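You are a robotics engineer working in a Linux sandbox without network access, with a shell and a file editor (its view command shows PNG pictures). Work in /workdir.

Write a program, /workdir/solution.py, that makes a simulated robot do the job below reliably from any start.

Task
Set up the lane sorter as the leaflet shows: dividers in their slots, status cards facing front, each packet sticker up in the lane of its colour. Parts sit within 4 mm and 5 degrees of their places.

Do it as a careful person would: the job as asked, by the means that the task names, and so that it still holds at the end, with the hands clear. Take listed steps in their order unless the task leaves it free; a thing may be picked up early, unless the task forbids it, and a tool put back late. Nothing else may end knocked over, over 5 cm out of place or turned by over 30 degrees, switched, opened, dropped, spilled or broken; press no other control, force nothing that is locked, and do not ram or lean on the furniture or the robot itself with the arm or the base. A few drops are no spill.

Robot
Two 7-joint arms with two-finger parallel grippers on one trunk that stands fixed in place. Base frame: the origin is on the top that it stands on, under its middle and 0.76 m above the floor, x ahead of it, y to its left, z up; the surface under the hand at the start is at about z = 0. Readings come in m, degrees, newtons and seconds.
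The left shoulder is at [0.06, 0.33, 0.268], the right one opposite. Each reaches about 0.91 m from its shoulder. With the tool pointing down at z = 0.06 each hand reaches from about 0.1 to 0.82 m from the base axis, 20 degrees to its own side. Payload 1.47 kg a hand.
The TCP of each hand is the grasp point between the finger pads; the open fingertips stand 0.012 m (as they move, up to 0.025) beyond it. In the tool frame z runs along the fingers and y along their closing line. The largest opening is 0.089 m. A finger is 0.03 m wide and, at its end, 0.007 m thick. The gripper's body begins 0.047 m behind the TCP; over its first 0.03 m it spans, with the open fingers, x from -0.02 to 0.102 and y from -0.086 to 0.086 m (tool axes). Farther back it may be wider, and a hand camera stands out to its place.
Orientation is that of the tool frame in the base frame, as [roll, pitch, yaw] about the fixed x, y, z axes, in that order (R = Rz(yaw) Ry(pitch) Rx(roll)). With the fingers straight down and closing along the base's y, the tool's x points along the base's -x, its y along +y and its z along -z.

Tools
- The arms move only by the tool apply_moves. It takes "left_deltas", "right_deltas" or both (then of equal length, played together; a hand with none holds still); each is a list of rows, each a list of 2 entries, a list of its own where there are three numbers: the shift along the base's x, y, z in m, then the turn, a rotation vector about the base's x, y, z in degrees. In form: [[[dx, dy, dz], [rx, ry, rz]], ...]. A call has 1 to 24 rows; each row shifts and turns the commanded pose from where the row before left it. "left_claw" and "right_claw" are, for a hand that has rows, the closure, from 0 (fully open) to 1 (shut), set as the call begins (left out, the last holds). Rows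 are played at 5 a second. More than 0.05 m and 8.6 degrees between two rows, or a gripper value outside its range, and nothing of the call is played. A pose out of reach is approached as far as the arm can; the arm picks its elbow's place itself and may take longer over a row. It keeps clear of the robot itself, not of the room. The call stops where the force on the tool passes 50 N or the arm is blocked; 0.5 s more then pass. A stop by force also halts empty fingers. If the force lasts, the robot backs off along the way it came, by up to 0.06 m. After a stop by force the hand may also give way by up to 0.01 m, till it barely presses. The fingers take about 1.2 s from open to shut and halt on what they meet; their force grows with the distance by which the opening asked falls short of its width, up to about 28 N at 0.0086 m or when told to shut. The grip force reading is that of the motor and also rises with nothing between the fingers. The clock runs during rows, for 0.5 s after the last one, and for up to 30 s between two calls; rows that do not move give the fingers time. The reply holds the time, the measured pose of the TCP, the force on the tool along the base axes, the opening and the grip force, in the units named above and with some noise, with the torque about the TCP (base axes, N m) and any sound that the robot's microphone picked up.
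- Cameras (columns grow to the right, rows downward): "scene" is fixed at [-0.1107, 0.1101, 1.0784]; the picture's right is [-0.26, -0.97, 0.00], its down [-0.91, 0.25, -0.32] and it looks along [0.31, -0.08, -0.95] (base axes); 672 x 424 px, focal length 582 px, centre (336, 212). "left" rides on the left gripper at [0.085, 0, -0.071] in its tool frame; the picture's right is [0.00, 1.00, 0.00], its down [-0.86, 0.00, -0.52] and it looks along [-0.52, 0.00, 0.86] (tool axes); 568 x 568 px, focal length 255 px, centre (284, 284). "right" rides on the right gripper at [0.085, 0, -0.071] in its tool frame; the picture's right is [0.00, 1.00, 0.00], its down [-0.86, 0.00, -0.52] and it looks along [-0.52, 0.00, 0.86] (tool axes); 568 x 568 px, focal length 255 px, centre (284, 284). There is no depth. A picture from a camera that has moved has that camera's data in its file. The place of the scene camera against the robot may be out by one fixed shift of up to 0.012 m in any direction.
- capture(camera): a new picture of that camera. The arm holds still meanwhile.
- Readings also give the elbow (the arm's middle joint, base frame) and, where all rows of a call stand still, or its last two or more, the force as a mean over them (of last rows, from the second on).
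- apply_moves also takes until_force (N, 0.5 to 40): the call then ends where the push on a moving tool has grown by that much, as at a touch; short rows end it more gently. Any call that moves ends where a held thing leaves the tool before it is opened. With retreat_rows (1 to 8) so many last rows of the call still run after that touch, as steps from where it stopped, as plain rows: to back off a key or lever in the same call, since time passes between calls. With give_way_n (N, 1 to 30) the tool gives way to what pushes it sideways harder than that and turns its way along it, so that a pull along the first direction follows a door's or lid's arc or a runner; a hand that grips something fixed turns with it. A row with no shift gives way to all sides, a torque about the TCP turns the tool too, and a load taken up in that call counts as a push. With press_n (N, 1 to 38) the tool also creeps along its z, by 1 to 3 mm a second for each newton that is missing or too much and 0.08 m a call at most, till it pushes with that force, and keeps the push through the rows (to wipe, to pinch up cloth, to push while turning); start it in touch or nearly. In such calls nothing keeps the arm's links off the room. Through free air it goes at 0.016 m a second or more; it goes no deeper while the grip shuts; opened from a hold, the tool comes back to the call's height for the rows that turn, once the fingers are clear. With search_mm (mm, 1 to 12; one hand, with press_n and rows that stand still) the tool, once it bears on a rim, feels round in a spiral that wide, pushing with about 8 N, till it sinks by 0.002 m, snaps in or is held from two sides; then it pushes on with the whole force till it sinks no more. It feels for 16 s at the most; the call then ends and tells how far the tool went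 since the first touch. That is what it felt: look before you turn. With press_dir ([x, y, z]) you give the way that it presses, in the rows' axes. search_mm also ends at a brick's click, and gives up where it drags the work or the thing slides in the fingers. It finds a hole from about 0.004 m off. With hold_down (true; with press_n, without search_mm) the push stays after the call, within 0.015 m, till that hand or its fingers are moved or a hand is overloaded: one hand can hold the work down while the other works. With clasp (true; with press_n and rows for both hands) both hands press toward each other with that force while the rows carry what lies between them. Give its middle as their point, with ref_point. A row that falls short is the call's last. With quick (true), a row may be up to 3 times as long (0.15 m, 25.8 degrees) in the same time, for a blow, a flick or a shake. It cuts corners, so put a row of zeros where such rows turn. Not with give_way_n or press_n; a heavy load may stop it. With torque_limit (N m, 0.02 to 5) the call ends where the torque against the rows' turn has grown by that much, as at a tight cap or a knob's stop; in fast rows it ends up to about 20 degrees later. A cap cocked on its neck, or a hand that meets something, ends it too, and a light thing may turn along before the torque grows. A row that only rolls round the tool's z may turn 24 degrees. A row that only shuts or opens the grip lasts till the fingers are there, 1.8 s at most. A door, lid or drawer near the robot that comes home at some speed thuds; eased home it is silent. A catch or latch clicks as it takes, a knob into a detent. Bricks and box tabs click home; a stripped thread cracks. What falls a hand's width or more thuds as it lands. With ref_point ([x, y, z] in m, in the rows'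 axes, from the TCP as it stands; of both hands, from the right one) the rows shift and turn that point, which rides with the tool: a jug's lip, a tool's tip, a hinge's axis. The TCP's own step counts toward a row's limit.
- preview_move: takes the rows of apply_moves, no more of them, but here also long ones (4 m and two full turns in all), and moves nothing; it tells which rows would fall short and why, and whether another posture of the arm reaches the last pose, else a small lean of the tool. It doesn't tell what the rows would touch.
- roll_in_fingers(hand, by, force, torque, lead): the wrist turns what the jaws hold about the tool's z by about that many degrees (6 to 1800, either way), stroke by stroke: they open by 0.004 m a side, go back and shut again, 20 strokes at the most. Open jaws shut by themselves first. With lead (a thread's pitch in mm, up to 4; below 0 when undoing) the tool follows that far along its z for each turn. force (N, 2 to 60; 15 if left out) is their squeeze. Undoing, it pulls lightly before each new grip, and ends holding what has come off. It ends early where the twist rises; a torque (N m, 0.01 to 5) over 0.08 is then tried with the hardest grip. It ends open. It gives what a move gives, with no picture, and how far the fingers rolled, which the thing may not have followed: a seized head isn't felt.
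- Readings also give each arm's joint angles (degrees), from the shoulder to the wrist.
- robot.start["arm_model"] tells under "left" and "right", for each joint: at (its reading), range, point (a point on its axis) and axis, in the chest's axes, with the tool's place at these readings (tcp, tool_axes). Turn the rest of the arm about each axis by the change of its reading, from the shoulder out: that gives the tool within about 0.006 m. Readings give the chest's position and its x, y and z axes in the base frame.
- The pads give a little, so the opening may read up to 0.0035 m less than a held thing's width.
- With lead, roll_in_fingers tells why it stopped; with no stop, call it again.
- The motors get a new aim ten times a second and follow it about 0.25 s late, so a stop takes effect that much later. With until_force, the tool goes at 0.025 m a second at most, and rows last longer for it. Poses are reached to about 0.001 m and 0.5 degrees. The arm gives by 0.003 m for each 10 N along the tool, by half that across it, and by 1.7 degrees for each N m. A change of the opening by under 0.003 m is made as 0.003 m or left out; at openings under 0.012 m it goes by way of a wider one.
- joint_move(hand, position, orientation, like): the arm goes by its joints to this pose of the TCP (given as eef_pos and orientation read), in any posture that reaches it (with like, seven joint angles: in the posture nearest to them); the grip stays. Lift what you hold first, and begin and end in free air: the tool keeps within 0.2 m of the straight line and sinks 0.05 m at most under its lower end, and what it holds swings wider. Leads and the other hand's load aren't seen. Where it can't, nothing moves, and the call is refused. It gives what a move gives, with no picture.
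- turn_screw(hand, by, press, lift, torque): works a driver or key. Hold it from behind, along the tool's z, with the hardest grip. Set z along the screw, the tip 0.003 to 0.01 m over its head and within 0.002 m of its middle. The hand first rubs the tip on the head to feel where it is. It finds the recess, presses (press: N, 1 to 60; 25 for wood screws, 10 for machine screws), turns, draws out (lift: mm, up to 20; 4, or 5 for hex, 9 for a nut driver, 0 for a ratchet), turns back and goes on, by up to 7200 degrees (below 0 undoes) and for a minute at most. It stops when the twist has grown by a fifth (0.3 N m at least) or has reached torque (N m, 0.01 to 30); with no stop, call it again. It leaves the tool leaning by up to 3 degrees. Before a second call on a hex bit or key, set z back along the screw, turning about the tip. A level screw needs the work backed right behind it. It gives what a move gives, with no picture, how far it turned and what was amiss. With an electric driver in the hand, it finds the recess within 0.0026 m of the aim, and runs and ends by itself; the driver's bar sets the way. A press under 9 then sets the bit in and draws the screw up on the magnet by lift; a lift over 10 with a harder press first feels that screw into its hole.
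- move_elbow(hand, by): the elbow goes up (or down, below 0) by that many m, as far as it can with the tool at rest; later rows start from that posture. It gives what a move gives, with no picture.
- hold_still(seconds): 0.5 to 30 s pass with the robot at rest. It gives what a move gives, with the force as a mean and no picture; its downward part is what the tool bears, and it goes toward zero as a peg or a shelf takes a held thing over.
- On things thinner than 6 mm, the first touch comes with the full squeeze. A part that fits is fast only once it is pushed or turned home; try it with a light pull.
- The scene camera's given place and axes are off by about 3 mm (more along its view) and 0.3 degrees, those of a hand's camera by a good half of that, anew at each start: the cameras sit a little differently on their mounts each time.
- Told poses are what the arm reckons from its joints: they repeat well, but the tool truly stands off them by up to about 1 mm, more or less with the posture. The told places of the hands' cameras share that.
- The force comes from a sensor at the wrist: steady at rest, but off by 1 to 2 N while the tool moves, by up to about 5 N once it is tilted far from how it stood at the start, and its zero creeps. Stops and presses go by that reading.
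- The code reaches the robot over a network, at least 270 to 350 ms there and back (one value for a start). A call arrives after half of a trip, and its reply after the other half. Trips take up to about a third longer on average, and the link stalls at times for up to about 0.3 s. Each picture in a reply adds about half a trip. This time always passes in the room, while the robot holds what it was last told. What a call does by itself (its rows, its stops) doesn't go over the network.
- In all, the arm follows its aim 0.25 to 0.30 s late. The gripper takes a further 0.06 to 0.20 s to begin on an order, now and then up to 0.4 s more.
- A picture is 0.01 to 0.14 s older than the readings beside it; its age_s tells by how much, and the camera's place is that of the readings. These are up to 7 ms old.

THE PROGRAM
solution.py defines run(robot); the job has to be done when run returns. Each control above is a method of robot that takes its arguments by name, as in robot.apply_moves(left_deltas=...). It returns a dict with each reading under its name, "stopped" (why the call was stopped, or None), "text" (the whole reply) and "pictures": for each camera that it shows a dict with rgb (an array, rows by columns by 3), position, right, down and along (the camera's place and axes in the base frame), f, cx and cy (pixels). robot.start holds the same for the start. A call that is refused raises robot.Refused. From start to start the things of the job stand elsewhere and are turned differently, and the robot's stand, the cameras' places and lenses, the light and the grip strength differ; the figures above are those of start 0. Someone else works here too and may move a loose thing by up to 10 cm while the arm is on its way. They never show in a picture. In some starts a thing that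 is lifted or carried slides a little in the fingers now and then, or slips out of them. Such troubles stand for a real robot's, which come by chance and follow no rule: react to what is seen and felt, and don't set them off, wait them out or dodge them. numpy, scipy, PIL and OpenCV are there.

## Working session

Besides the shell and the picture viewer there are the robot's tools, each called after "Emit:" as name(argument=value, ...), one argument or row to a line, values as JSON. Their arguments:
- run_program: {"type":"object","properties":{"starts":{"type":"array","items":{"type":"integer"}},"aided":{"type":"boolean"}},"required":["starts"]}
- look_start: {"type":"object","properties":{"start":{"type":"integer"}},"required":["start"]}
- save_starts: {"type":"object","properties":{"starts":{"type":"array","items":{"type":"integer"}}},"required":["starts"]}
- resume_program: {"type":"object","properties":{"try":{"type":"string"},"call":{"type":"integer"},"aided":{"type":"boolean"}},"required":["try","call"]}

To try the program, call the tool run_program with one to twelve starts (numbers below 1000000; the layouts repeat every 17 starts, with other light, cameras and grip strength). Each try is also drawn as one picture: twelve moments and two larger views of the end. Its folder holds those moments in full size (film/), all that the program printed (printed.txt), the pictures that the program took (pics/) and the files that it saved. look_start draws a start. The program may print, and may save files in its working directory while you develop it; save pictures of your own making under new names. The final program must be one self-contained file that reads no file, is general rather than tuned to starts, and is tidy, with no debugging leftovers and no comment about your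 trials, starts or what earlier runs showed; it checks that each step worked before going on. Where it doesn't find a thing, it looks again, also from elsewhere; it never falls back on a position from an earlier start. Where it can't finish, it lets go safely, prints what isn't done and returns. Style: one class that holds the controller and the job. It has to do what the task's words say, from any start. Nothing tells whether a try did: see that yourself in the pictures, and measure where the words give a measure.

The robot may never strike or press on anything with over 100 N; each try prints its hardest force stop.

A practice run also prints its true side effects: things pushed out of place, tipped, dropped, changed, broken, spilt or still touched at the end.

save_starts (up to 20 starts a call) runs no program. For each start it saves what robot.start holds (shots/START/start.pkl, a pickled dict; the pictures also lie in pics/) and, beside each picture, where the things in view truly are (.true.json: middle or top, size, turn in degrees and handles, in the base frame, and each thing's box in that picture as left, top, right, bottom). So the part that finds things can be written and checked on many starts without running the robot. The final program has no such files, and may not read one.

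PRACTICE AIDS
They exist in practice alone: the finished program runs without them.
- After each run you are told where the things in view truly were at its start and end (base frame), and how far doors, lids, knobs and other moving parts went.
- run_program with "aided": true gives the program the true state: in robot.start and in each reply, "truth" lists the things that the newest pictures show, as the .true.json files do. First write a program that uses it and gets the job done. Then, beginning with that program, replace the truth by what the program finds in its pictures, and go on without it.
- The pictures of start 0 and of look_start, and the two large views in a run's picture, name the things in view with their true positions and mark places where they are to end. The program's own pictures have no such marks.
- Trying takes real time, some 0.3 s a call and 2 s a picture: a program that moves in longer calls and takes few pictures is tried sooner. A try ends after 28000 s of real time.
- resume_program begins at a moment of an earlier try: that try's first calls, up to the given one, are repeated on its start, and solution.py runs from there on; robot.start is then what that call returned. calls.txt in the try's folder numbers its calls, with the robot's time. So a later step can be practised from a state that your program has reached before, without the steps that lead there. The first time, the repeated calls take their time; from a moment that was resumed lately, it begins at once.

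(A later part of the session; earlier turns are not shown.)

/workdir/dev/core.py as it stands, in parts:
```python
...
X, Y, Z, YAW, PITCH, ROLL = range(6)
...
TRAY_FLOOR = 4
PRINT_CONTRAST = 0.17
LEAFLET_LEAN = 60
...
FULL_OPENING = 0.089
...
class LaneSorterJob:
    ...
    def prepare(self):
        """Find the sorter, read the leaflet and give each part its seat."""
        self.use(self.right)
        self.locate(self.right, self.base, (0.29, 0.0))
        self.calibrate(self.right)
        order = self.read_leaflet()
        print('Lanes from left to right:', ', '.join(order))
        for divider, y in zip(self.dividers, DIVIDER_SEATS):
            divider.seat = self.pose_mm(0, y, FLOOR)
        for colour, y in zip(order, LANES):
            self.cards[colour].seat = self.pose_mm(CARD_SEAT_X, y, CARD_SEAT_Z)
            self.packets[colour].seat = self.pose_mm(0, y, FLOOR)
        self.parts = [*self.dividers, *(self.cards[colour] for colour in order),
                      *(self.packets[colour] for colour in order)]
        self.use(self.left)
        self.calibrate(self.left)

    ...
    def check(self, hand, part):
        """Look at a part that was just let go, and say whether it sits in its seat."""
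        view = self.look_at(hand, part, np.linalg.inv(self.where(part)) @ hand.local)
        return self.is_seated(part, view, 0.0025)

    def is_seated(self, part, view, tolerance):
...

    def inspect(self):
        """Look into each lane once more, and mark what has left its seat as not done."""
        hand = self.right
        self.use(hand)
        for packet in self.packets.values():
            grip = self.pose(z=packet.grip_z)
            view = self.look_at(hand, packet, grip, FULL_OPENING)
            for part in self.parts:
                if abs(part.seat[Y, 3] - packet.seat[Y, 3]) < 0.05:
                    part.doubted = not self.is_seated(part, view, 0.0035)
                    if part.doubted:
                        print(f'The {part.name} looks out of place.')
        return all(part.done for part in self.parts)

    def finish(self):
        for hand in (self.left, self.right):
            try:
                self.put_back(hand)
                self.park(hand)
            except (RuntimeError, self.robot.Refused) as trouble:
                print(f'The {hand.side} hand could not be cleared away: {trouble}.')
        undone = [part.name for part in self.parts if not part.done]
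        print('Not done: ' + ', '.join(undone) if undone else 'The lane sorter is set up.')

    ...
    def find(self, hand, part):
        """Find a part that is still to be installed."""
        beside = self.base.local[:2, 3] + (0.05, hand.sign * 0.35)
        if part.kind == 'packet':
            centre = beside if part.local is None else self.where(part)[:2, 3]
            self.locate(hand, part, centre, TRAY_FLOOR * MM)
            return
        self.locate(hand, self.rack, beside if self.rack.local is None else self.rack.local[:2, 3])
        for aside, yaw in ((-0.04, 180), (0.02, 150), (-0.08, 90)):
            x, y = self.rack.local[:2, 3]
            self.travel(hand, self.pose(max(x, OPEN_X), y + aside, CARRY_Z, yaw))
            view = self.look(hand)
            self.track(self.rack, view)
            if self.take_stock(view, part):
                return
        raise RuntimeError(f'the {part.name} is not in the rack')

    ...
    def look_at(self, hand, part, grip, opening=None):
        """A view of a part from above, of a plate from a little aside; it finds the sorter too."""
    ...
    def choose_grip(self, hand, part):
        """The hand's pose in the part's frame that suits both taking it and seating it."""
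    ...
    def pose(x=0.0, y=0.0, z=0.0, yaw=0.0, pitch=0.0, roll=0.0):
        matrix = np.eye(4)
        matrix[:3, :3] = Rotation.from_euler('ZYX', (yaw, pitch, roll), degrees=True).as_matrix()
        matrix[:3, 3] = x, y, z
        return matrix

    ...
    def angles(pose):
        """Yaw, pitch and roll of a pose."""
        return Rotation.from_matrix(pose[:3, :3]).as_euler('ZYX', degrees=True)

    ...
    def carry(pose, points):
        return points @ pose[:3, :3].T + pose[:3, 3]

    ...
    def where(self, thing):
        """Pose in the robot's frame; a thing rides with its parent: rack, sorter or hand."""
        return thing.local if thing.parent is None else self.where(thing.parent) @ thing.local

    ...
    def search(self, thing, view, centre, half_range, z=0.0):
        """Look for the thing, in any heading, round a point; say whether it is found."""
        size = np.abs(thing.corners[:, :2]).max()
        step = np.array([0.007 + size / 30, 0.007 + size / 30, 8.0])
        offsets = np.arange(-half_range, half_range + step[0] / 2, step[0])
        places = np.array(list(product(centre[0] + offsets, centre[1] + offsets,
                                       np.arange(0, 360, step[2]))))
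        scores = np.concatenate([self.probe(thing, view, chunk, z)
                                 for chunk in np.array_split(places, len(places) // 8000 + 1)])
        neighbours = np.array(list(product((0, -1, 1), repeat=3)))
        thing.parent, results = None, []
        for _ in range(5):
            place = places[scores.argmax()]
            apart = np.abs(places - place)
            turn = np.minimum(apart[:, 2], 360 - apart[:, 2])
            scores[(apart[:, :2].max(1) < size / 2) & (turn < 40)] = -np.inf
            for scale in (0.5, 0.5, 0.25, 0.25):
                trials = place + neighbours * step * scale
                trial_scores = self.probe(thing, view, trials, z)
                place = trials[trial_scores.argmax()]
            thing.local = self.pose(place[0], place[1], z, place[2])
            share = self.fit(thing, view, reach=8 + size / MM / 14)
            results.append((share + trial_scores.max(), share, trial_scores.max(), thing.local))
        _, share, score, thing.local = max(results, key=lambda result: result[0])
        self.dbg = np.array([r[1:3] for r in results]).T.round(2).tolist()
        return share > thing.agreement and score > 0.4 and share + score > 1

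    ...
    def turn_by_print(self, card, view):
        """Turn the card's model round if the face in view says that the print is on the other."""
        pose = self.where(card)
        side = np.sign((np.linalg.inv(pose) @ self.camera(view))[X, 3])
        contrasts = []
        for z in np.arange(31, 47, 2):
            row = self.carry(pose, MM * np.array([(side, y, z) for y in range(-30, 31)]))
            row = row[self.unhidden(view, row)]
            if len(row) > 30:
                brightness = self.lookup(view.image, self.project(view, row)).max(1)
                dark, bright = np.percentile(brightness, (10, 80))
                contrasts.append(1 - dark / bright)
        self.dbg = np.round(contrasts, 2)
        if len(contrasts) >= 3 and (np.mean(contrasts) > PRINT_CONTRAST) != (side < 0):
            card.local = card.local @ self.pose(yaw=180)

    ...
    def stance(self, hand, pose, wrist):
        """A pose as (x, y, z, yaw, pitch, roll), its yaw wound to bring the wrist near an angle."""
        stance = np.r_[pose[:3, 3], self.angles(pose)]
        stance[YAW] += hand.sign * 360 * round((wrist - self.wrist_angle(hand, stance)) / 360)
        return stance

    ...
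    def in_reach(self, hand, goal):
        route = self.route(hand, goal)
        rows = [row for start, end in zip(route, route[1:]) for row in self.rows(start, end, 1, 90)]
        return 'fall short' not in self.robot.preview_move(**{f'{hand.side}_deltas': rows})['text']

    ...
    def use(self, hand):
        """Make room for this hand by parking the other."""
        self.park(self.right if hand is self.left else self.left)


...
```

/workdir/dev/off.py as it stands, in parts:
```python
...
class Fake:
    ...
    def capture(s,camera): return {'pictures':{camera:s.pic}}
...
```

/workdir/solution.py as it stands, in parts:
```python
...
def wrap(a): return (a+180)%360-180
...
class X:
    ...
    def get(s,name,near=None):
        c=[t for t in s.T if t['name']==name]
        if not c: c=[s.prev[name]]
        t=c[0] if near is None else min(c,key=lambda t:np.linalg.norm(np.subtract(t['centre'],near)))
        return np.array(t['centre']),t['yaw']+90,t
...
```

```bash
cd /workdir && cat dev/off.py dev/show.py; cat /tmp/t8.py; ls runs runs/007_start2 | head -50
```

```text
import sys,time; sys.path.insert(0,'/workdir/dev')
from show import *; from core import *
np.set_printoptions(precision=2,suppress=True,linewidth=200)
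class Fake:
    def __init__(s,rd): s.start=rd
    def hold_still(s,seconds): return s.rd
    def capture(s,camera): return {'pictures':{camera:s.pic}}
def job(S):
    f=Fake(S[0][3]); return LaneSorterJob(f)
def view(j,s):
    j.robot.pic=s[2]; j.robot.rd=s[3]; return j.look(getattr(j,s[1]))
def truth(S,i,name,near=None):
    for k in list(range(i,-1,-1))+list(range(i,len(S))):
        c=[t for t in S[k][4] if t['name']==name]
        if c: return c[0] if near is None else min(c,key=lambda t:np.linalg.norm(np.subtract(t['centre'],near)))
def tpose(j,t):
    P=j.pose(t['centre'][0],t['centre'][1],t['foot_top_z'][0],t['yaw']+90)
    if t['name']=='lane sorter base': P=P@j.pose(-0.001)
    return P
def err(j,P,Q):
    D=np.linalg.inv(Q)@P; return np.r_[D[:3,3]*1000,j.angles(D)].round(1)
def draw(j,v,things,sc=1.5,g=0.7):
    im=gam(np.clip(v.image,0,255).astype(np.uint8),g); im[~v.free]=(im[~v.free]*0.6+np.array([0,40,40])).astype(np.uint8); im=up(im,sc)
    for t in things:
        if t.local is None: continue
        o=j.outline(v,t)
        if not len(o.points): continue
        P=j.where(t); px=j.edge_pixels(o,P); off,st=j.nearest_edges(o,P,2); ok=(np.abs(off)<1.5)&(st>0.05)
        for p,k,sg in zip(px,ok,o.signed):
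            cv2.circle(im,(int((p[0]+.5)*sc*4-2),int((p[1]+.5)*sc*4-2)),3,((0,255,0) if sg else (0,200,255)) if k else ((255,0,0) if sg else (255,0,255)),-1,shift=2)
    return im[:int(480*sc)][::-1,::-1]
RUNS=[f'007_start{r}' for r in (2,3,7,8,9,13)]
def calibrated(r):
    S=load(r); j=job(S); j.search(j.base,view(j,S[0]),(0.28,0),0.24)
    for h,ids in ((j.right,(2,3,4)),(j.left,(6,7,8))):
        vs=[view(j,S[i]) for i in ids]
        for k in range(2): a=j.refine(j.base,vs,(X,Y,YAW),h)
    return S,j
def setscene(j,S,i,skip=()):
    """put all things where the truth has them (base: keep)"""
    T=S[i][4]
    for c in COLOURS:
        for th,n in ((j.cards[c],c+' status card'),(j.packets[c],c+'-stickered packet')):
            t=truth(S,i,n); th.parent=None; th.local=tpose(j,t)
            if th.kind=='card': th.local=th.local
    D=[t for t in T if t['name']=='short lane divider']
    for k,d in enumerate(j.dividers): d.parent=None; d.local=tpose(j,D[k]) if k<len(D) else None
    j.rack.local=tpose(j,truth(S,i,'divider rack'))
import pickle,sys,numpy as np,cv2
def load(run): return pickle.load(open(f'/workdir/runs/{run}/shots.pkl','rb'))
def gam(im,g=0.55): return (255*(im/255.)**g).astype(np.uint8)
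def sheet(ims,out,cols=2):
    h=max(i.shape[0] for i in ims); w=max(i.shape[1] for i in ims)
    W=np.zeros((h*((len(ims)+cols-1)//cols),w*cols,3),np.uint8)
    for k,im in enumerate(ims): W[(k//cols)*h:(k//cols)*h+im.shape[0],(k%cols)*w:(k%cols)*w+im.shape[1]]=im
    cv2.imwrite(out,W[...,::-1])
def up(im,s): return cv2.resize(im,None,fx=s,fy=s,interpolation=cv2.INTER_CUBIC)
def tag(im,t):
    im=np.ascontiguousarray(im); cv2.putText(im,str(t),(5,18),0,0.55,(255,255,0),1); return im
import sys; sys.path.insert(0,'/workdir/dev')
from off import *
for r in ('007_start2','007_start8','007_start9','007_start13'):
    S,j=calibrated(r); print(r)
    o=[]
    for i in (9,12,19,22,25,28,33,36,39,42):
        v=view(j,S[i]); setscene(j,S,i)
        for c,cd in j.cards.items():
            a=j.fit(cd,v,reach=4); D=np.linalg.inv(cd.local)@j.camera(v)
            if cd.local[2,3]>0.05: front=(np.linalg.inv(j.base.local)@j.camera(v))[0,3]<0.085
            else: front=j.camera(v)[0,3]<cd.local[0,3]
            if a>0.5 and abs(D[0,3])>0.035:
                j.turn_by_print(cd,v)
                if len(j.dbg)>2: o.append(f"{'F' if front else 'b'}{c[0]}{abs(D[0,3])*1000:.0f}:{j.dbg.mean():.2f}")
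    print('  ',*sorted(o))
    o=[]
    for i in (13,14,17,18,33,36,39,42):
        v=view(j,S[i]); setscene(j,S,i); j.fit(j.base,v)
        sg=1 if np.cos(np.radians(j.angles(j.base.local)[0]))>0 else -1
        n=1 if i<15 else 2 if i<19 else 3
        for k,d in enumerate(j.dividers): d.parent=j.base; d.local=j.pose_mm(0,sg*95*(k-1),FLOOR) if k<n else None
        for d in j.dividers[:n]:
            off=abs((np.linalg.inv(j.where(d))@j.camera(v))[1,3])
            if off<0.1:
                P=d.local; a=j.fit(d,v,(Z,PITCH)); e=err(j,d.local,P); o.append(f'{i}:{a:.2f}({e[2]:.1f},{e[4]:.1f})'); d.local=P
    print('  ',*o); o=[]
    for i,c in zip((32,35,38,41),COLOURS):
        v=view(j,S[i]); setscene(j,S,i); p=j.packets[c]; T=p.local; p.local=T@j.pose_mm(3,0,7); a=j.fit(p,v,(Z,X,PITCH),14); o.append(f'{a:.2f}{err(j,p.local,T)[[0,2,4]]}')
        v=view(j,S[i+1]); setscene(j,S,i+1); T=p.local; a=j.fit(p,v,(X,Y,YAW,Z)); o.append(f'{a:.2f}{err(j,p.local,T)[:4]}')
    print('  ',*o)
runs:
002_start1
003_start0
004_start0
005_start0
006_start0
007_start13
007_start2
007_start3
007_start7
007_start8
007_start9
008_start13

runs/007_start2:
calls.txt
film
film.png
log.txt
pics
printed.txt
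shots.pkl
solution.py
```

```bash
cd /workdir && python - <<'E'
import re
s=open('dev/core.py').read()
s=s.replace("        self.dbg = np.array([r[1:3] for r in results]).T.round(2).tolist()\n","")
s=s.replace("        self.dbg = np.round(contrasts, 2)\n","")
s=s.replace("PRINT_CONTRAST = 0.17","PRINT_CONTRAST = 0.19")
old=s[s.index("    def inspect(self):"):s.index("    def finish(self):")]
new='''    def inspect(self):
        """Look into each lane once more, and mark what has left its seat as not done."""
        hand = self.right
        self.use(hand)
        confirmed = set()
        for packet in self.packets.values():
            view = self.look_at(hand, packet, self.pose(z=packet.grip_z), FULL_OPENING)
            confirmed |= {part.name for part in self.parts
                          if abs(part.seat[Y, 3] - packet.seat[Y, 3]) < 0.05
                          and self.is_seated(part, view, 0.0035)}
        for part in self.parts:
            if part.name not in confirmed:
                view = self.look_at(hand, part, self.choose_grip(hand, part))
                part.done = self.is_seated(part, view, 0.0035)
        return all(part.done for part in self.parts)

'''
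s=s.replace(old,new)
open('dev/core.py','w').write(s)
E
cat > dev/wrap.py <<'E'


import pickle, time, traceback
np.set_printoptions(precision=1, suppress=True, linewidth=200)


class Spy:
    def __init__(s, robot): s._r = robot; s.truth = robot.start.get('truth'); s.last = robot.start; s.n = 0; s.pic = None
    def __getattr__(s, k):
        f = getattr(s._r, k)
        if not callable(f) or k == 'Refused': return f
        def g(**kw):
            s.n += 1
            r = f(**kw)
            if k == 'capture': s.truth = r.get('truth'); s.pic = r['pictures'][kw['camera']]
            elif k != 'preview_move': s.last = r
            return r
        return g


class Dev(LaneSorterJob):
    def __init__(s, robot):
        s.f = open('log.txt', 'w'); s.shots = []; s.depth = 0
        super().__init__(Spy(robot))
    def log(s, *a): print(f"[{s.robot.n} {s.robot.last.get('time_s', 0):.0f}s]", *a, file=s.f, flush=True)
    def things(s): return [s.base, s.rack, s.leaflet, *s.parts]
    def state(s):
        nm = lambda p: None if p is None else getattr(p, 'name', None) or p.side
        return {t.name: (nm(t.parent), t.local, getattr(t, 'seat', None), getattr(t, 'done', None)) for t in s.things()}, (s.left.mount.copy(), s.right.mount.copy())
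    def look(s, hand):
        v = super().look(hand); v.index = len(s.shots); v.truth = s.robot.truth
        pic = dict(s.robot.pic)
        rd = {k: x for k, x in s.robot.last.items() if k not in ('pictures', 'text', 'truth', 'arm_model')}
        s.shots.append(['', hand.side, pic, rd, s.robot.truth, s.state()])
        return v
    def terr(s, thing, truth):
        if not truth or thing.local is None: return ''
        n = thing.name
        n = ('lane sorter base' if n == 'sorter base' else 'divider rack' if n == 'rack' else 'short lane divider' if 'divider' in n
             else n.replace(' card', ' status card').replace(' packet', '-stickered packet'))
        P = s.where(thing); c = [t for t in truth if t['name'] == n]
        if not c: return ''
        mid = s.carry(P, (thing.corners.min(0) + thing.corners.max(0)) / 2)
        t = min(c, key=lambda t: np.linalg.norm(np.subtract(t['centre'], mid)))
        d = (mid - t['centre']) @ P[:3, :3] * 1000
        dy = (s.angles(P)[0] - t['yaw'] - 90 + 180) % 360 - 180
        return f'err {d} {dy:.1f}'
    def fit(s, thing, view, free=(X, Y, YAW), reach=10):
        b = thing.local; a = super().fit(thing, view, free, reach)
        D = np.linalg.inv(b) @ thing.local
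        s.log('  ' * s.depth, f'fit #{view.index} {thing.name} {a:.2f} d', np.r_[D[:3, 3] * 1000, s.angles(D)], s.terr(thing, view.truth))
        return a
    def probe(s, *a):
        r = super().probe(*a); s.score = r.max(); return r
    def go(s, hand, stance, step=0.04, opening=None, **o):
        try:
            r = super().go(hand, stance, step, opening, **o)
        finally:
            L = s.robot.last; txt = L['text']
            s.log('  ' * s.depth, 'go', hand.side[0], np.r_[stance[:3] * 1000, stance[3:]].round(), 'off', (hand.local[:3, 3] - stance[:3]) * 1000, f'gap {hand.opening*1000:.1f}',
                  'F', np.array(L[f'{hand.side}_force']), 'q', np.array(hand.joints).round().astype(int), f"ez {L[f'{hand.side}_elbow'][2]:.2f}", (L['stopped'] or '')[:70], ' '.join(l for l in txt.split('\n') if 'heard' in l))
        return r
    def run(s):
        try:
            super().run()
            if s.robot.truth is not None:
                s.robot.capture(camera='scene'); s.final(s.robot.truth)
        except Exception:
            s.log(traceback.format_exc()); print(traceback.format_exc()[-600:])
        finally:
            pickle.dump(s.shots, open('shots.pkl', 'wb'))
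    def final(s, T):
        b = [t for t in T if t['name'] == 'lane sorter base'][0]
        B = s.pose(b['centre'][0], b['centre'][1], 0, b['yaw'] + 90) @ s.pose(-0.001); o = []
        for p in s.parts:
            if not hasattr(p, 'seat'): continue
            k = p.parent, p.local; p.parent, p.local = None, B @ p.seat
            o.append(p.name[0] + p.name.split()[1][0] + ':' + s.terr(p, T)[4:].replace('  ', ' ')); p.parent, p.local = k
        s.log('FINAL', *o)


def _traced(name):
    def g(s, *a, **k):
        lab = ' '.join(getattr(x, 'name', None) or getattr(x, 'side', '') for x in a if isinstance(x, Record))
        s.log('  ' * s.depth + '>', name, lab); s.depth += 1
        try:
            r = getattr(LaneSorterJob, name)(s, *a, **k)
            if name in ('search', 'check', 'is_seated', 'inspect', 'take_stock', 'read_leaflet'): s.log('  ' * s.depth + '<', name, r)
            if name == 'calibrate': s.log('  mount', a[0].mount.round(2).tolist())
            return r
        except Exception as e:
            s.log('  ' * s.depth + '!', name, e); raise
        finally: s.depth -= 1
    setattr(Dev, name, g)


for _n in 'calibrate read_leaflet install pick place check is_seated inspect finish locate search take_stock put_back change_posture'.split(): _traced(_n)


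def run(robot):
    Dev(robot).run()
E
cat > dev/build.sh <<'E'
#!/bin/bash
cd /workdir
if [ "$1" = final ]; then cp dev/core.py solution.py; else cat dev/core.py dev/wrap.py > solution.py; fi
python -c "import ast;ast.parse(open('solution.py').read())" && awk 'length>100{print FILENAME": "FNR" too long"}' dev/core.py
E
chmod +x dev/build.sh; dev/build.sh
```

```text
(no output)
```

Emit:
run_program(
  starts=[0],
  aided=true,
)

```text
start 0: the program ran to its end; ended at 665 s after 441 calls; force stops 0; side effects: none; picture: runs/009_start0/film.png
truly, at the start (base frame, m): lane sorter base middle [0.199, -0.021, 0.053], turned -92.0 degrees; short lane divider middle [0.301, 0.411, 0.042], turned -90.0 degrees; short lane divider middle [0.3, 0.366, 0.042], turned -90.0 degrees; short lane divider middle [0.3, 0.321, 0.042], turned -90.0 degrees; yellow status card middle [0.275, 0.248, 0.039], turned -90.0 degrees; blue status card middle [0.375, 0.247, 0.039], turned -90.0 degrees; green status card middle [0.225, 0.248, 0.039], turned -90.0 degrees; red status card middle [0.325, 0.247, 0.039], turned -90.0 degrees; yellow-stickered packet middle [0.404, -0.418, 0.024], turned -83.0 degrees; blue-stickered packet middle [0.238, -0.353, 0.02], turned -83.0 degrees; green-stickered packet middle [0.249, -0.438, 0.022], turned -83.0 degrees; red-stickered packet middle [0.393, -0.333, 0.027], turned -83.0 degrees; lane sorter leaflet middle [0.504, -0.038, 0.133], turned -92.0 degrees; divider rack middle [0.3, 0.316, 0.014], turned -90.0 degrees; status card middle [0.602, 0.378, 0.033], turned -91.0 degrees; left end divider middle [0.445, 0.494, 0.045], turned -91.0 degrees
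truly, at the end (base frame, m): lane sorter base middle [0.199, -0.021, 0.053], turned -92.0 degrees; short lane divider middle [0.202, 0.074, 0.047], turned -92.0 degrees; short lane divider middle [0.198, -0.021, 0.047], turned -92.0 degrees; short lane divider middle [0.195, -0.117, 0.047], turned -92.0 degrees; yellow status card middle [0.287, 0.118, 0.105], turned -92.0 degrees; blue status card middle [0.284, 0.023, 0.105], turned -92.0 degrees; green status card middle [0.282, -0.072, 0.105], turned -92.0 degrees; red status card middle [0.278, -0.167, 0.105], turned -91.0 degrees; yellow-stickered packet middle [0.39, -0.392, 0.024], turned -83.0 degrees; blue-stickered packet middle [0.239, -0.353, 0.02], turned -83.0 degrees; green-stickered packet middle [0.25, -0.438, 0.022], turned -83.0 degrees; red-stickered packet middle [0.394, -0.334, 0.027], turned -83.0 degrees; tall carton middle [0.317, 0.745, 0.143], turned -97.0 degrees; status card middle [0.388, -0.585, 0.033], turned -90.0 degrees; status card middle [0.188, -0.585, 0.033], turned -90.0 degrees; left end divider middle [0.445, 0.494, 0.045], turned -91.0 degrees
Lanes from left to right: yellow, blue, green, red
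The blue card: it is not between the fingers.
The blue card: it is not between the fingers.
The blue card did not come to rest in its seat; lifting it again.
The blue card did not come to rest in its seat; lifting it again.
The blue card did not come to rest in its seat; lifting it again.
The yellow packet: it is not between the fingers.
The yellow packet: the fingers met something.
The yellow packet: the fingers met something.
The yellow packet: the fingers met something.
The yellow packet: the fingers met something.
The yellow packet: the fingers met something.
The yellow packet: the fingers met something.
The yellow packet: the fingers met something.
Stopped: the yellow packet will not go to its seat.
Not done: yellow packet, blue packet, green packet, red packet
```

```bash
cd /workdir && wc -l runs/009_start0/log.txt && sed -n 1,125p runs/009_start0/log.txt | cut -c1-200
```

```text
546 runs/009_start0/log.txt
[1 2s]  go l [416. 311. 400.   0.   0.  -0.] off [-0.6 -0.9  0.5] gap 88.7 F [ 0.1 -0.4  0.1] q [  65  -34  -42  109  -22   97 -154] ez 0.53  
[2 7s]  go l [300. 500. 400. 170.   0.   0.] off [-0.6  0.1  0.3] gap 88.7 F [ 0.  -0.1  0.1] q [  5 -39 -25 118 -15  98 -26] ez 0.53  
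[2 7s] > locate right sorter base
[3 8s]    go r [ 378. -100.  340.    0.    0.    0.] off [-0.3 -0.2 -0.3] gap 88.7 F [ 0.2 -0.2 -0.1] q [  54  -17  -15  116   -4   81 -140] ez 0.56  
[4 10s]    go r [290.   0. 340. -20.   0.   0.] off [0.3 0.7 0.9] gap 88.7 F [ 0.4 -0.4  0.2] q [  57  -14   -1  113   -1   81 -104] ez 0.56  
[6 11s]   > search sorter base 
[6 11s]      fit #0 sorter base 0.95 d [ 3.1 -0.4  0.   0.2  0.   0. ] err [ 1.3  1.5 -0.5] 0.2
[6 11s]      fit #0 sorter base 0.22 d [-0.2  0.6  0.   0.3  0.   0. ] err [-3.1 -1.5 -0.5] -179.7
[6 11s]      fit #0 sorter base 0.05 d [ 2.6 -1.   0.   2.4  0.   0. ] err [112.  147.2  -0.5] 92.4
[6 11s]      fit #0 sorter base 0.18 d [ 2.9  5.2  0.  -0.4  0.   0. ] err [  31.  -332.1   -0.5] 109.6
[6 11s]      fit #0 sorter base 0.04 d [-1.4  1.6  0.  -2.5  0.   0. ] err [  99.4 -150.1   -0.5] -90.5
[6 11s]     < search True
[6 11s] > calibrate right
[7 14s]    go r [260. -80. 341. -30.   0.   0.] off [ 0.2 -0.1 -0.8] gap 88.7 F [0.2 0.  0. ] q [ 54 -31  -2 127  -1  84 -98] ez 0.55  
[8 16s]    go r [260. -80. 220. -30.   0.   0.] off [ 0.2 -0.4  0.5] gap 88.7 F [ 0.   0.1 -0.5] q [ 53 -29  -2 146  -1  64 -98] ez 0.55  
[10 17s]    fit #1 sorter base 0.92 d [ 0.3 -0.1  0.   0.   0.   0. ] err [ 1.6  1.3 -0.5] 0.2
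[11 19s]    go r [260. -80. 280. -30.  -0.   0.] off [-0.1 -0.5  0.3] gap 88.7 F [ 0.1  0.  -0.1] q [ 53 -31  -1 137  -1  74 -98] ez 0.54  
[12 22s]    go r [ 260.  -20.  280. -120.    0.    0.] off [ 0.2 -0.1 -0.2] gap 88.7 F [0.1 0.  0.1] q [ 37 -22  17 129   7  72  -9] ez 0.56  
[14 23s]    fit #2 sorter base 0.97 d [-0.4 -4.5  0.   0.1  0.   0. ] err [ 1.2 -3.2 -0.5] 0.3
[15 27s]    go r [ 260.   40.  280. -210.    0.    0.] off [0.7 0.4 0.5] gap 88.7 F [ 0.2 -0.5 -0.1] q [ 27 -13  32 120   7  72  86] ez 0.56  
[16 28s]    go r [ 260.   40.  220. -210.    0.    0.] off [-0.9 -0.7  0. ] gap 88.7 F [ 0.1 -0.1  0.1] q [ 27 -10  33 128   7  61  86] ez 0.56  
[18 30s]    fit #3 sorter base 0.94 d [-4.3  0.9  0.  -0.1  0.   0. ] err [-3.1 -2.3 -0.5] 0.2
[18 30s]   mount [-1.88, -1.84, -1.9, 0.12, -0.16, -0.21]
[18 30s] > read_leaflet 
[19 32s]    go r [ 260.   40.  320. -210.   -0.    0.] off [ 0.5 -0.4  0.1] gap 88.7 F [-0.8 -0.3  0.6] q [ 26 -14  31 114   7  78  85] ez 0.56  
[21 39s]    go r [337. -71. 320.   0. -20.   0.] off [-1.2  0.4 -0.2] gap 88.7 F [0.2 0.2 0.4] q [  46  -31    5  135  -14   63 -125] ez 0.55  
[23 41s]   > search leaflet 
[23 41s]      fit #4 leaflet 0.68 d [-8.8  3.9  0.  -0.1  0.   0. ] 
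[23 41s]      fit #4 leaflet 0.28 d [-14.3  22.4   0.   -1.9   0.    0. ] 
[23 41s]      fit #4 leaflet 0.28 d [ 3.1 -4.5  0.  -2.1  0.   0. ] 
[23 41s]      fit #4 leaflet 0.28 d [-12.2  -5.5   0.    4.7   0.    0. ] 
[23 41s]      fit #4 leaflet 0.20 d [18.  -7.4  0.  -1.8  0.   0. ] 
[23 41s]     < search True
[23 41s]   < read_leaflet ('yellow', 'blue', 'green', 'red')
[24 43s]  go r [336. -71. 400.   0. -20.  -0.] off [ 0.  -0.2 -0.2] gap 88.7 F [ 0.  -0.1  0. ] q [  46  -30    5  121  -13   75 -128] ez 0.55  
[25 48s]  go r [ 300. -500.  400. -170.    0.    0.] off [0.5 0.  0.3] gap 88.7 F [ 0.1 -0.1  0. ] q [ -9 -35 -16 118 -10  96 -33] ez 0.54  
[25 48s] > calibrate left
[26 53s]    go l [260.  39. 400.  30.   0.   0.] off [ 0.1  0.2 -1. ] gap 88.7 F [0.1 0.2 0. ] q [ 56 -23   0 111   0  91 -94] ez 0.56  
[27 55s]    go l [260.  39. 220.  30.   0.   0.] off [-0.2  1.  -0.4] gap 88.7 F [0.  0.  0.4] q [ 57 -22  -2 140  -1  62 -94] ez 0.56  
[29 56s]    fit #5 sorter base 0.89 d [ 2.9 -0.3  0.   0.3  0.   0. ] err [ 2.1 -0.7 -0.5] 0.3
[30 58s]    go l [260.  40. 280.  30.   0.  -0.] off [ 0.  -0.3  1.3] gap 88.7 F [0.2 0.  0.1] q [ 57 -24  -2 132   0  72 -94] ez 0.56  
[31 61s]    go l [260. -21. 280. 120.   0.   0.] off [ 0.5 -0.7 -0.7] gap 88.7 F [0.2 0.2 0. ] q [ 44 -14  14 123   4  71  -3] ez 0.56  
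[33 63s]    fit #6 sorter base 0.92 d [-2.4  1.4  0.  -0.1  0.   0. ] err [-0.3  0.7 -0.5] 0.2
[34 66s]    go l [260. -81. 279. 210.   0.   0.] off [0.  0.1 0.7] gap 88.7 F [-0.1  0.1 -0.1] q [ 38  -4  26 113   2  71  93] ez 0.56  
[35 68s]    go l [260. -81. 220. 210.   0.   0.] off [ 0.2 -0.3 -0.8] gap 88.7 F [0.1 0.1 0.2] q [ 38  -2  26 120   1  61  93] ez 0.56  
[37 69s]    fit #7 sorter base 0.91 d [-2.2 -2.   0.   0.1  0.   0. ] err [-2.5 -1.3 -0.5] 0.3
[37 69s]   mount [1.03, -3.18, -1.52, -0.03, -0.03, -0.3]
[37 69s] > install divider 1
[37 69s]   > locate left rack
[38 72s]      go l [260. -81. 340. 210.   0.   0.] off [ 0.5  0.7 -0.5] gap 88.7 F [ 0.2  0.2 -0.1] q [ 37  -5  26 104   2  81  92] ez 0.56  
[39 77s]      go l [260. 328. 340.  20.   0.   0.] off [ 0.3 -0.5 -0.5] gap 88.7 F [0.3 0.2 0.2] q [  70  -73  -28  137  -28  111 -111] ez 0.40  
[41 78s]     > search rack 
[41 78s]        fit #8 rack 0.83 d [ 1.3 -3.3  0.  -0.4  0.   0. ] err [-1.  -1.1  3.9] -0.4
[41 78s]        fit #8 rack 0.02 d [-15.3 -10.4   0.    0.2   0.    0. ] err [-15.3 112.    3.9] -179.8
[41 78s]        fit #8 rack 0.38 d [-6.5 -8.3  0.   2.4  0.   0. ] err [-15.3  13.4   3.9] 90.4
[41 78s]        fit #8 rack 0.39 d [ 4.1  2.7  0.  -0.1  0.   0. ] err [15.4 13.9  3.9] -90.1
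[41 78s]        fit #8 rack 0.02 d [18.7  1.1  0.  -4.3  0.   0. ] err [-40.6  -1.    3.9] -0.3
[41 78s]       < search True
[42 85s]    go l [299. 275. 340. 180.   0.   0.] off [-1.2 -0.6  0.3] gap 88.7 F [ 0.   0.2 -0.2] q [ 20 -46  -4 136  -3  90  17] ez 0.51  
[43 86s]    go l [299. 275. 220. 180.   0.   0.] off [0.  0.4 0.1] gap 88.7 F [0.2 0.2 0. ] q [ 20 -48  -6 156  -4  71  17] ez 0.50  
[45 88s]    fit #9 rack 0.56 d [ 1.9 -0.1  0.   0.3  0.   0. ] err [ 0.9 -1.2  3.9] -0.1
[45 88s]   > take_stock  divider 1
[45 88s]      fit #9 divider 1 1.00 d [-0.3  0.3  0.  -0.1  0.   0. ] err [ 0.5 -0.9 -0.5] -0.2
[45 88s]      fit #9 divider 2 0.91 d [ 0.1  0.2  0.  -0.1  0.   0. ] err [ 1.  -1.  -0.5] -0.2
[45 88s]      fit #9 divider 3 0.92 d [ 0.2  0.1  0.  -0.1  0.   0. ] err [ 0.1 -1.1 -0.5] -0.2
[45 88s]      fit #9 yellow card 0.89 d [-1.3  0.9  0.   2.   0.   0. ] err [-0.5 -0.8  0. ] 1.9
[45 88s]      fit #9 blue card 1.00 d [-0.5  3.3  0.   0.2  0.   0. ] err [0.3 2.5 0. ] 0.2
[45 88s]      fit #9 green card 0.93 d [-2.   1.1  0.  -0.   0.   0. ] err [-1.2 -0.5  0. ] -0.1
[45 88s]      fit #9 red card 1.00 d [-0.9  0.9  0.   0.9  0.   0. ] err [-0.1  0.1  0. ] 0.9
[45 88s]     < take_stock True
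[45 88s]   > pick left divider 1
[47 90s]      go l [300. 260. 220. 180.   0.   0.] off [ 0.1 -0.2  0.1] gap 88.7 F [ 0.1  0.2 -0.1] q [ 21 -46  -4 156  -3  70  19] ez 0.51  
[48 92s]      go l [300. 260. 210. 180.   0.   0.] off [-0.  -0.2 -0.8] gap 23.5 F [0.1 0.  0. ] q [ 21 -46  -4 157  -3  69  19] ez 0.51  
[50 93s]      fit #10 divider 1 0.93 d [ 0.2 -0.2  0.   0.   0.   0. ] err [ 0.7 -1.1 -0.5] -0.2
[51 95s]      go l [301. 320. 209. 180.   0.   0.] off [-0.5  0.2  0.3] gap 23.5 F [ 0.1 -0.1  0.4] q [ 15 -50 -11 159  -8  70  10] ez 0.50  
[52 96s]      go l [301. 320. 190. 180.   0.   0.] off [ 0.9  0.3 -0.2] gap 23.5 F [0.  0.1 0.1] q [ 16 -48 -12 161 -10  67  11] ez 0.50  
[53 97s]      go l [301. 320. 115. 180.   0.   0.] off [-0.7 -0.6  0.5] gap 23.5 F [0.2 0.2 0.1] q [ 14 -40 -14 170 -12  50  11] ez 0.52  
[55 98s]      fit #11 divider 1 1.00 d [ 0.   0.2  0.  -0.   0.   0. ] err [ 0.7 -0.9 -0.5] -0.2
[56 102s]      go l [301. 320.  75. 180.   0.   0.] off [ 0.6  0.8 -0.2] gap 23.5 F [0.3 0.2 0.1] q [ 14 -32 -15 173 -13  38  11] ez 0.54  
[58 103s]      fit #12 divider 1 0.86 d [0.  0.1 0.  0.  0.  0. ] err [ 0.7 -0.8 -0.5] -0.2
[59 105s]      go l [301. 321.  75. 180.   0.  -0.] off [ 0.   0.1 -0.1] gap 2.7 F [0.2 0.2 0.1] q [ 14 -32 -16 173 -13  38  10] ez 0.54  
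[60 107s]      go l [301. 321. 110. 180.   0.   0.] off [ 0.  -0.4  0.3] gap 2.7 F [ 0.1  0.2 -0.5] q [ 14 -39 -14 170 -12  49  11] ez 0.53  
[60 107s]   > place left divider 1
[61 108s]      go l [301. 321. 205. 180.  -0.  -0.] off [-0.4  0.1 -0. ] gap 2.7 F [ 0.2  0.2 -0.5] q [ 16 -49 -12 159 -10  70  11] ez 0.50  
[62 111s]      go l [ 260. -117.  205.  178.    0.    0.] off [ 0.3 -0.8 -0. ] gap 2.7 F [ 0.2  0.  -0.4] q [ 35   6  32 115  -4  60  67] ez 0.55  
[63 113s]      go l [ 196. -117.  205.  178.    0.    0.] off [ 0.3  0.8 -0.2] gap 2.7 F [ 0.4  0.  -0.3] q [ 38   1  35 120   0  59  72] ez 0.56  
[64 114s]      go l [ 196. -117.  190.  178.    0.    0.] off [ 0.  -0.6  0.2] gap 2.7 F [ 0.5  0.  -0.4] q [ 38   3  35 121  -2  57  72] ez 0.56  
[66 115s]      fit #13 sorter base 0.95 d [0.3 0.1 0.  0.  0.  0. ] err [ 0.2 -0.9 -0.5] 0.3
[67 117s]      go l [ 196. -117.  190.  178.    0.    0.] off [0.3 0.2 0.6] gap 2.7 F [ 0.3  0.1 -0.5] q [ 38   2  35 121  -2  57  73] ez 0.56  
[68 118s]      go l [ 196. -117.  165.  178.    0.    0.] off [-0.5 -0.   0.1] gap 2.7 F [ 0.2  0.2 -0.3] q [ 39   5  35 123  -4  53  74] ez 0.56  
[69 123s]      go l [ 196. -117.   74.  178.    0.    0.] off [-0.3  0.1  5.3] gap 2.7 F [ 0.3 -0.1  0.4] q [ 41  15  32 128 -12  40  80] ez 0.54 stopped in row 19 (left hand): the force on the tool c
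[70 124s]      go l [ 196. -117.   80.  178.    0.    0.] off [ 0.   0.  -0.1] gap 20.8 F [0.3 0.  0.2] q [ 41  15  32 128 -12  40  80] ez 0.54  
[70 124s]   > check left divider 1
[71 126s]      go l [ 196. -117.  210.  178.    0.    0.] off [-0.2  0.3  0.1] gap 20.8 F [-0.1  0.  -0.2] q [ 38   0  35 120   0  60  72] ez 0.56  
[72 127s]      go l [198. -57. 210. 178.   0.   0.] off [0.2 0.2 0.6] gap 20.8 F [0.4 0.  0.2] q [ 37 -12  32 130   7  60  63] ez 0.56  
[74 129s]      fit #14 sorter base 0.84 d [ 0.1 -0.3  0.  -0.   0.   0. ] err [ 0.4 -1.2 -0.5] 0.3
[74 129s]     > is_seated divider 1 
[74 129s]        fit #14 divider 1 0.54 d [0.  0.  0.4 0.  0.2 0. ] err [ 0.6 -0.1  0.4] 0.3
[74 129s]       < is_seated True
[74 129s]     < check True
[74 129s] > install divider 2
[74 129s]   > pick left divider 2
[76 131s]      go l [260. -58. 210. 178.  -0.  -0.] off [0.1 0.1 0.1] gap 20.8 F [0.2 0.2 0.4] q [ 33  -6  29 126   3  60  58] ez 0.56  
[77 134s]      go l [301. 305. 210. 180.   0.   0.] off [ 0.4 -0.4 -0.4] gap 24.0 F [0.2 0.1 0. ] q [ 16 -48  -8 158  -7  70  12] ez 0.50  
[79 136s]      fit #15 divider 2 0.92 d [ 0.2  0.1  0.  -0.   0.   0. ] err [ 1.2 -0.9 -0.5] -0.2
[80 138s]      go l [301. 365. 210. 180.   0.   0.] off [-0.1 -0.2  1.2] gap 24.0 F [0.3 0.  0.1] q [ 10 -49 -16 158 -12  71   4] ez 0.50  
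[81 140s]      go l [301. 365. 190. 180.   0.   0.] off [ 0.2  0.6 -0.3] gap 24.0 F [0.2 0.1 0. ] q [ 10 -48 -16 161 -14  67   4] ez 0.50  
[82 141s]      go l [301. 365. 115. 180.   0.   0.] off [-0.7 -0.4  0.2] gap 24.0 F [0.2 0.4 0.5] q [  9 -40 -20 169 -16  50   4] ez 0.52  
[84 142s]      fit #16 divider 2 1.00 d [-0.   0.2  0.   0.1  0.   0. ] err [ 1.2 -0.7 -0.5] -0.1
[85 145s]      go l [301. 365.  75. 180.   0.   0.] off [ 0.9  0.5 -0.8] gap 24.0 F [0.5 0.2 0. ] q [  8 -31 -22 172 -18  38   4] ez 0.55  
[87 147s]      fit #17 divider 2 0.96 d [-0.   0.1  0.  -0.   0.   0. ] err [ 1.2 -0.6 -0.5] -0.2
[88 149s]      go l [302. 366.  74. 180.  -0.   0.] off [ 0.   0.  -0.1] gap 2.7 F [0.2 0.2 0.1] q [  8 -31 -22 172 -18  38   4] ez 0.55  
[89 150s]      go l [302. 366. 109. 180.   0.   0.] off [-0.6  0.1  0.6] gap 2.7 F [ 0.4  0.3 -0.4] q [  9 -39 -21 170 -17  49   4] ez 0.53  
[89 150s]   > place left divider 2
[90 152s]      go l [302. 366. 205. 180.   0.   0.] off [ 0.4  0.2 -0.2] gap 2.7 F [ 0.4  0.1 -0.2] q [ 10 -49 -16 158 -13  70   4] ez 0.50  
[91 155s]      go l [260. -22. 205. 178.   0.   0.] off [ 0.1 -0.4  0.2] gap 2.7 F [ 0.4  0.2 -0.1] q [ 31 -12  28 132   7  59  53] ez 0.56  
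[92 156s]      go l [199. -22. 205. 178.   0.   0.] off [-0.2  1.1 -0.8] gap 2.7 F [ 0.3  0.4 -0.4] q [ 35 -19  31 138  11  59  57] ez 0.56  
[93 157s]      go l [199. -22. 190. 178.   0.   0.] off [ 0.1 -0.7  0.2] gap 2.7 F [ 0.4  0.2 -0.3] q [ 35 -17  32 139  11  57  58] ez 0.56  
[95 158s]      fit #18 sorter base 0.90 d [ 0.3  0.2  0.  -0.   0.   0. ] err [ 0.7 -1.  -0.5] 0.3
[96 160s]      go l [199. -22. 190. 178.   0.   0.] off [ 0.1 -0.1  0. ] gap 2.7 F [ 0.3  0.2 -0.4] q [ 35 -18  32 139  11  57  58] ez 0.56  
[97 161s]      go l [199. -22. 165. 178.   0.   0.] off [-0.1  0.7 -0.3] gap 2.7 F [ 0.1  0.2 -0.4] q [ 35 -15  33 142  11  52  58] ez 0.56  
[98 166s]      go l [199. -22.  74. 178.   0.   0.] off [-0.6  0.5  5.2] gap 2.7 F [0.1 0.2 1.8] q [ 33  -2  36 147   2  35  65] ez 0.56 stopped in row 19 (left hand): the force on the tool changed by
[99 168s]      go l [199. -22.  79. 178.   0.  -0.] off [ 0.  -0.1  0. ] gap 20.8 F [0.4 0.1 0.1] q [ 33  -2  36 147   2  35  65] ez 0.56  
[99 168s]   > check left divider 2
[100 169s]      go l [199. -22. 210. 178.  -0.  -0.] off [ 0.1 -0.3  0.5] gap 20.8 F [0.5 0.  0.6] q [ 34 -19  32 136  11  61  57] ez 0.56  
```

```bash
cd /workdir && sed -n 126,546p runs/009_start0/log.txt | grep -v ' go ' | cut -c1-150 | sed 's/  */ /g' | head -120
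```

```text
[103 172s] fit #19 sorter base 0.84 d [-0.1 0.3 0. 0. 0. 0. ] err [ 0.6 -0.8 -0.5] 0.3
[103 172s] > is_seated divider 2 
[103 172s] fit #19 divider 2 0.54 d [ 0. 0. -0.4 0. 0.2 0. ] err [ 0.7 -0.7 -0.4] 0.3
[103 172s] < is_seated True
[103 172s] < check True
[103 172s] > install divider 3
[103 172s] > pick left divider 3
[108 178s] fit #20 divider 3 0.92 d [0.5 0.2 0. 0. 0. 0. ] err [ 0.6 -0.9 -0.5] -0.2
[113 184s] fit #21 divider 3 1.00 d [-0. 0. 0. 0.1 0. 0. ] err [ 0.6 -0.9 -0.5] -0.1
[116 188s] fit #22 divider 3 0.99 d [ 0. 0.1 0. -0.1 0. 0. ] err [ 0.6 -0.8 -0.5] -0.2
[118 192s] > place left divider 3
[124 200s] fit #23 sorter base 0.32 d [-0.8 -0.3 0. -0.1 0. 0. ] err [-0.2 -1.1 -0.5] 0.3
[124 200s] > locate left sorter base
[129 211s] > search sorter base 
[129 211s] fit #24 sorter base 0.96 d [4.4 2.3 0. 0.3 0. 0. ] err [-0.3 -0.6 -0.5] 0.3
[129 211s] fit #24 sorter base 0.24 d [ 5.8 -2. 0. 0.3 0. 0. ] err [ 2.3 0.6 -0.5] -179.7
[129 211s] fit #24 sorter base 0.12 d [-4.8 -2.6 0. 8.2 0. 0. ] err [ 104.1 -116.4 -0.5] 96.2
[129 211s] fit #24 sorter base 0.05 d [14.8 4.3 0. -5.5 0. 0. ] err [ 0.5 162. -0.5] 20.5
[129 211s] fit #24 sorter base 0.17 d [7.7 0.6 0. 0.4 0. 0. ] err [ 2.4 186.8 -0.5] -179.6
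[129 211s] < search True
[134 222s] fit #25 sorter base 0.87 d [ 1.6 -0.4 0. -0.1 0. 0. ] err [ 1.4 -1. -0.5] 0.3
[138 231s] > check left divider 3
[142 235s] fit #26 sorter base 0.82 d [0.1 0.2 0. 0.1 0. 0. ] err [ 1.5 -0.8 -0.5] 0.3
[142 235s] > is_seated divider 3 
[142 235s] fit #26 divider 3 1.00 d [ 0. 0. -1.6 0. -0.2 0. ] err [ 0.2 -0.9 -1.6] 0.3
[142 235s] < is_seated True
[142 235s] < check True
[142 235s] > install yellow card
[142 235s] > pick left yellow card
[147 243s] fit #27 yellow card 1.00 d [-0.6 0.4 0. -1.9 0. 0. ] err [-1.2 -0.5 0. ] 0.1
[153 249s] fit #28 yellow card 0.98 d [ 0.5 0. 0. -0.2 0. 0. ] err [-0.7 -0.5 0. ] -0.2
[156 253s] fit #29 yellow card 0.77 d [ 0.2 0. 0. -0.2 0. 0. ] err [-0.5 -0.5 0. ] -0.4
[158 258s] > place left yellow card
[163 265s] fit #30 sorter base 0.94 d [-1.3 -0.3 0. 0. 0. 0. ] err [ 0.1 -1.1 -0.5] 0.3
[167 273s] > check left yellow card
[171 277s] fit #31 sorter base 0.92 d [ 0.4 0.1 0. -0.1 0. 0. ] err [ 0.6 -1. -0.5] 0.3
[171 277s] > is_seated yellow card 
[171 277s] fit #31 yellow card 1.00 d [ 0. -0.2 -1.4 0. 0. -0.4] err [ 0.8 -0.1 -1.4] 0.3
[171 277s] < is_seated True
[171 277s] < check True
[171 277s] > install blue card
[171 277s] > pick left blue card
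[176 282s] fit #32 blue card 0.85 d [-5.1 -0.9 0. -1.9 0. 0. ] err [-1.9 1.5 -0. ] -1.8
[182 289s] fit #33 blue card 0.65 d [1.4 0. 0. 1.9 0. 0. ] err [-0.4 1.5 -0. ] 0.1
[185 293s] fit #34 blue card 0.50 d [-0.2 0. 0. -0.4 0. 0. ] err [-0.7 1.5 -0. ] -0.3
[185 293s] ! pick it is not between the fingers
[185 293s] > put_back left
[185 293s] > locate left rack
[189 300s] > search rack 
[189 300s] fit #35 rack 0.77 d [-0.8 -2.5 0. 1.6 0. 0. ] err [-0.7 0.1 3.9] -0.4
[189 300s] fit #35 rack 0.67 d [-9.9 -1.2 0. 5.7 0. 0. ] err [0.6 0. 3.9] 179.7
[189 300s] fit #35 rack 0.34 d [-0.5 2.1 0. -4.3 0. 0. ] err [ 15.5 -14.3 3.9] 89.7
[189 300s] fit #35 rack 0.20 d [ 1. 6. 0. -4.4 0. 0. ] err [-15.6 14.3 3.9] -90.4
[189 300s] fit #35 rack 0.03 d [ 1.2 -5.8 0. -4.2 0. 0. ] err [80. 0.2 3.9] 179.8
[189 300s] < search True
[193 309s] fit #36 rack 0.80 d [ 1.7 -0.6 0. -0. 0. 0. ] err [ 1. -0.5 3.9] -0.4
[193 309s] > take_stock blue card
[193 309s] fit #36 blue card 0.77 d [-3. -1.4 0. 2.1 0. 0. ] err [-0.6 -1.9 -0. ] 1.7
[193 309s] fit #36 green card 0.90 d [-1.5 -0.1 0. 0.4 0. 0. ] err [-1. -0.5 -0. ] -0.0
[193 309s] fit #36 red card 1.00 d [-0.6 0.3 0. 0.9 0. 0. ] err [-0.1 -0.9 0. ] 0.5
[193 309s] < take_stock True
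[193 309s] > pick left blue card
[198 316s] fit #37 blue card 0.86 d [-1.2 3.2 0. -3.4 0. 0. ] err [-1.9 1.3 -0. ] -1.7
[204 322s] fit #38 blue card 0.60 d [ 1.2 -0. 0. 2. 0. 0. ] err [-0.6 1.3 -0. ] 0.2
[207 326s] fit #39 blue card 0.47 d [-0. 0. 0. -0.6 0. 0. ] err [-0.6 1.3 -0. ] -0.3
[207 326s] ! pick it is not between the fingers
[207 326s] > put_back left
[207 326s] > locate left rack
[211 333s] > search rack 
[211 333s] fit #40 rack 0.79 d [ 0.2 2.5 0. -0.3 0. 0. ] err [-0.5 0.4 3.9] -0.3
[211 333s] fit #40 rack 0.58 d [-8.3 -0.6 0. 5.7 0. 0. ] err [ 0.6 -0.3 3.9] 179.7
[211 333s] fit #40 rack 0.34 d [-1.2 0.9 0. 5.7 0. 0. ] err [ 15.8 -14.4 3.9] 89.7
[211 333s] fit #40 rack 0.21 d [-4.3 4.5 0. -2.3 0. 0. ] err [-15.9 14.4 3.9] -90.3
[211 333s] fit #40 rack 0.01 d [ 3.1 -5.3 0. -2.2 0. 0. ] err [79.8 -0.1 3.9] 179.8
[211 333s] < search True
[215 342s] fit #41 rack 0.83 d [ 1.3 -1.2 0. 0.1 0. 0. ] err [ 0.8 -0.8 3.9] -0.2
[215 342s] > take_stock blue card
[215 342s] fit #41 blue card 0.54 d [-3.5 0.5 0. 2.7 0. 0. ] err [-1. 0.1 0. ] 2.5
[215 342s] fit #41 green card 0.90 d [-1.5 0.7 0. -0. 0. 0. ] err [-0.9 -0.3 0. ] -0.2
[215 342s] fit #41 red card 0.96 d [-0.9 0.7 0. 1.4 0. 0. ] err [-0.3 -0.6 0. ] 1.2
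[215 342s] < take_stock True
[215 342s] > pick left blue card
[220 349s] fit #42 blue card 0.89 d [-0.4 0.9 0. -3.9 0. 0. ] err [-1.5 0.9 0. ] -1.4
[226 355s] fit #43 blue card 0.77 d [0.9 0. 0. 1.8 0. 0. ] err [-0.5 0.9 0. ] 0.4
[229 359s] fit #44 blue card 0.59 d [-0.2 0. 0. -0.4 0. 0. ] err [-0.7 0.9 0. ] -0.0
[231 363s] > place left blue card
[236 369s] fit #45 sorter base 0.94 d [-0.7 -0.5 0. 0.1 0. 0. ] err [-0.2 -1.5 -0.5] 0.3
[243 378s] fit #46 sorter base 0.93 d [0.1 0.1 0. 0. 0. 0. ] err [-0. -1.4 -0.5] 0.3
[250 388s] fit #47 sorter base 0.94 d [ 0.1 -0.1 0. 0. 0. 0. ] err [ 0. -1.5 -0.5] 0.3
[257 398s] fit #48 sorter base 0.94 d [ 0. 0.2 0. -0. 0. 0. ] err [ 0.1 -1.3 -0.5] 0.3
[261 406s] > check left blue card
[265 410s] fit #49 sorter base 0.81 d [-0.1 0.1 0. -0. 0. 0. ] err [-0.1 -1.2 -0.5] 0.3
[265 410s] > is_seated blue card 
[265 410s] fit #49 blue card 1.00 d [ 0. -1.8 -1. 0. 0. -1.2] err [ 0.3 -1.4 -1. ] 0.3
[265 410s] < is_seated True
[265 410s] < check True
[265 410s] > install green card
[265 410s] > pick left green card
[270 417s] fit #50 green card 1.00 d [-4. 1. 0. -0.2 0. 0. ] err [-0.9 -0.3 -0. ] 0.6
[276 423s] fit #51 green card 0.82 d [ 0.2 0. 0. -0.3 0. 0. ] err [-0.7 -0.3 0. ] 0.3
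[279 428s] fit #52 green card 0.68 d [0.1 0. 0. 0. 0. 0. ] err [-0.6 -0.3 -0. ] 0.3
[281 432s] > place left green card
[287 439s] fit #53 sorter base 0.88 d [-0. 0.3 0. 0.1 0. 0. ] err [-0.1 -0.9 -0.5] 0.4
[291 449s] > check left green card
[295 453s] fit #54 sorter base 0.96 d [ 0. -0.1 0. -0.1 0. 0. ] err [-0. -1. -0.5] 0.3
[295 453s] > is_seated green card 
[295 453s] fit #54 green card 1.00 d [ 0. -1.1 0.5 0. 0. -0.3] err [-0.5 -0.9 0.5] 0.3
[295 453s] < is_seated True
[295 453s] < check True
[295 453s] > install red card
[295 453s] > pick left red card
[300 459s] fit #55 red card 1.00 d [-4.6 0.2 0. -1.7 0. 0. ] err [-0.9 -0.5 0. ] 0.5
[306 466s] fit #56 red card 0.89 d [ 0.4 0. 0. -0.1 0. 0. ] err [-0.5 -0.5 0. ] 0.4
[309 471s] fit #57 red card 0.83 d [0.1 0. 0. 0. 0. 0. ] err [-0.4 -0.5 -0. ] 0.5
[311 475s] > place left red card
[316 482s] fit #58 sorter base 0.96 d [-0.6 -0.3 0. 0.1 0. 0. ] err [-0.6 -1.3 -0.5] 0.3
[320 490s] > check left red card
[324 494s] fit #59 sorter base 0.72 d [-0. -0. 0. -0. 0. 0.] err [-0.6 -1.4 -0.5] 0.3
[324 494s] > is_seated red card 
[324 494s] fit #59 red card 1.00 d [ 0. -0.9 -1.1 0. 0. -0.8] err [ 0.1 -0.7 -1.1] -0.7
```

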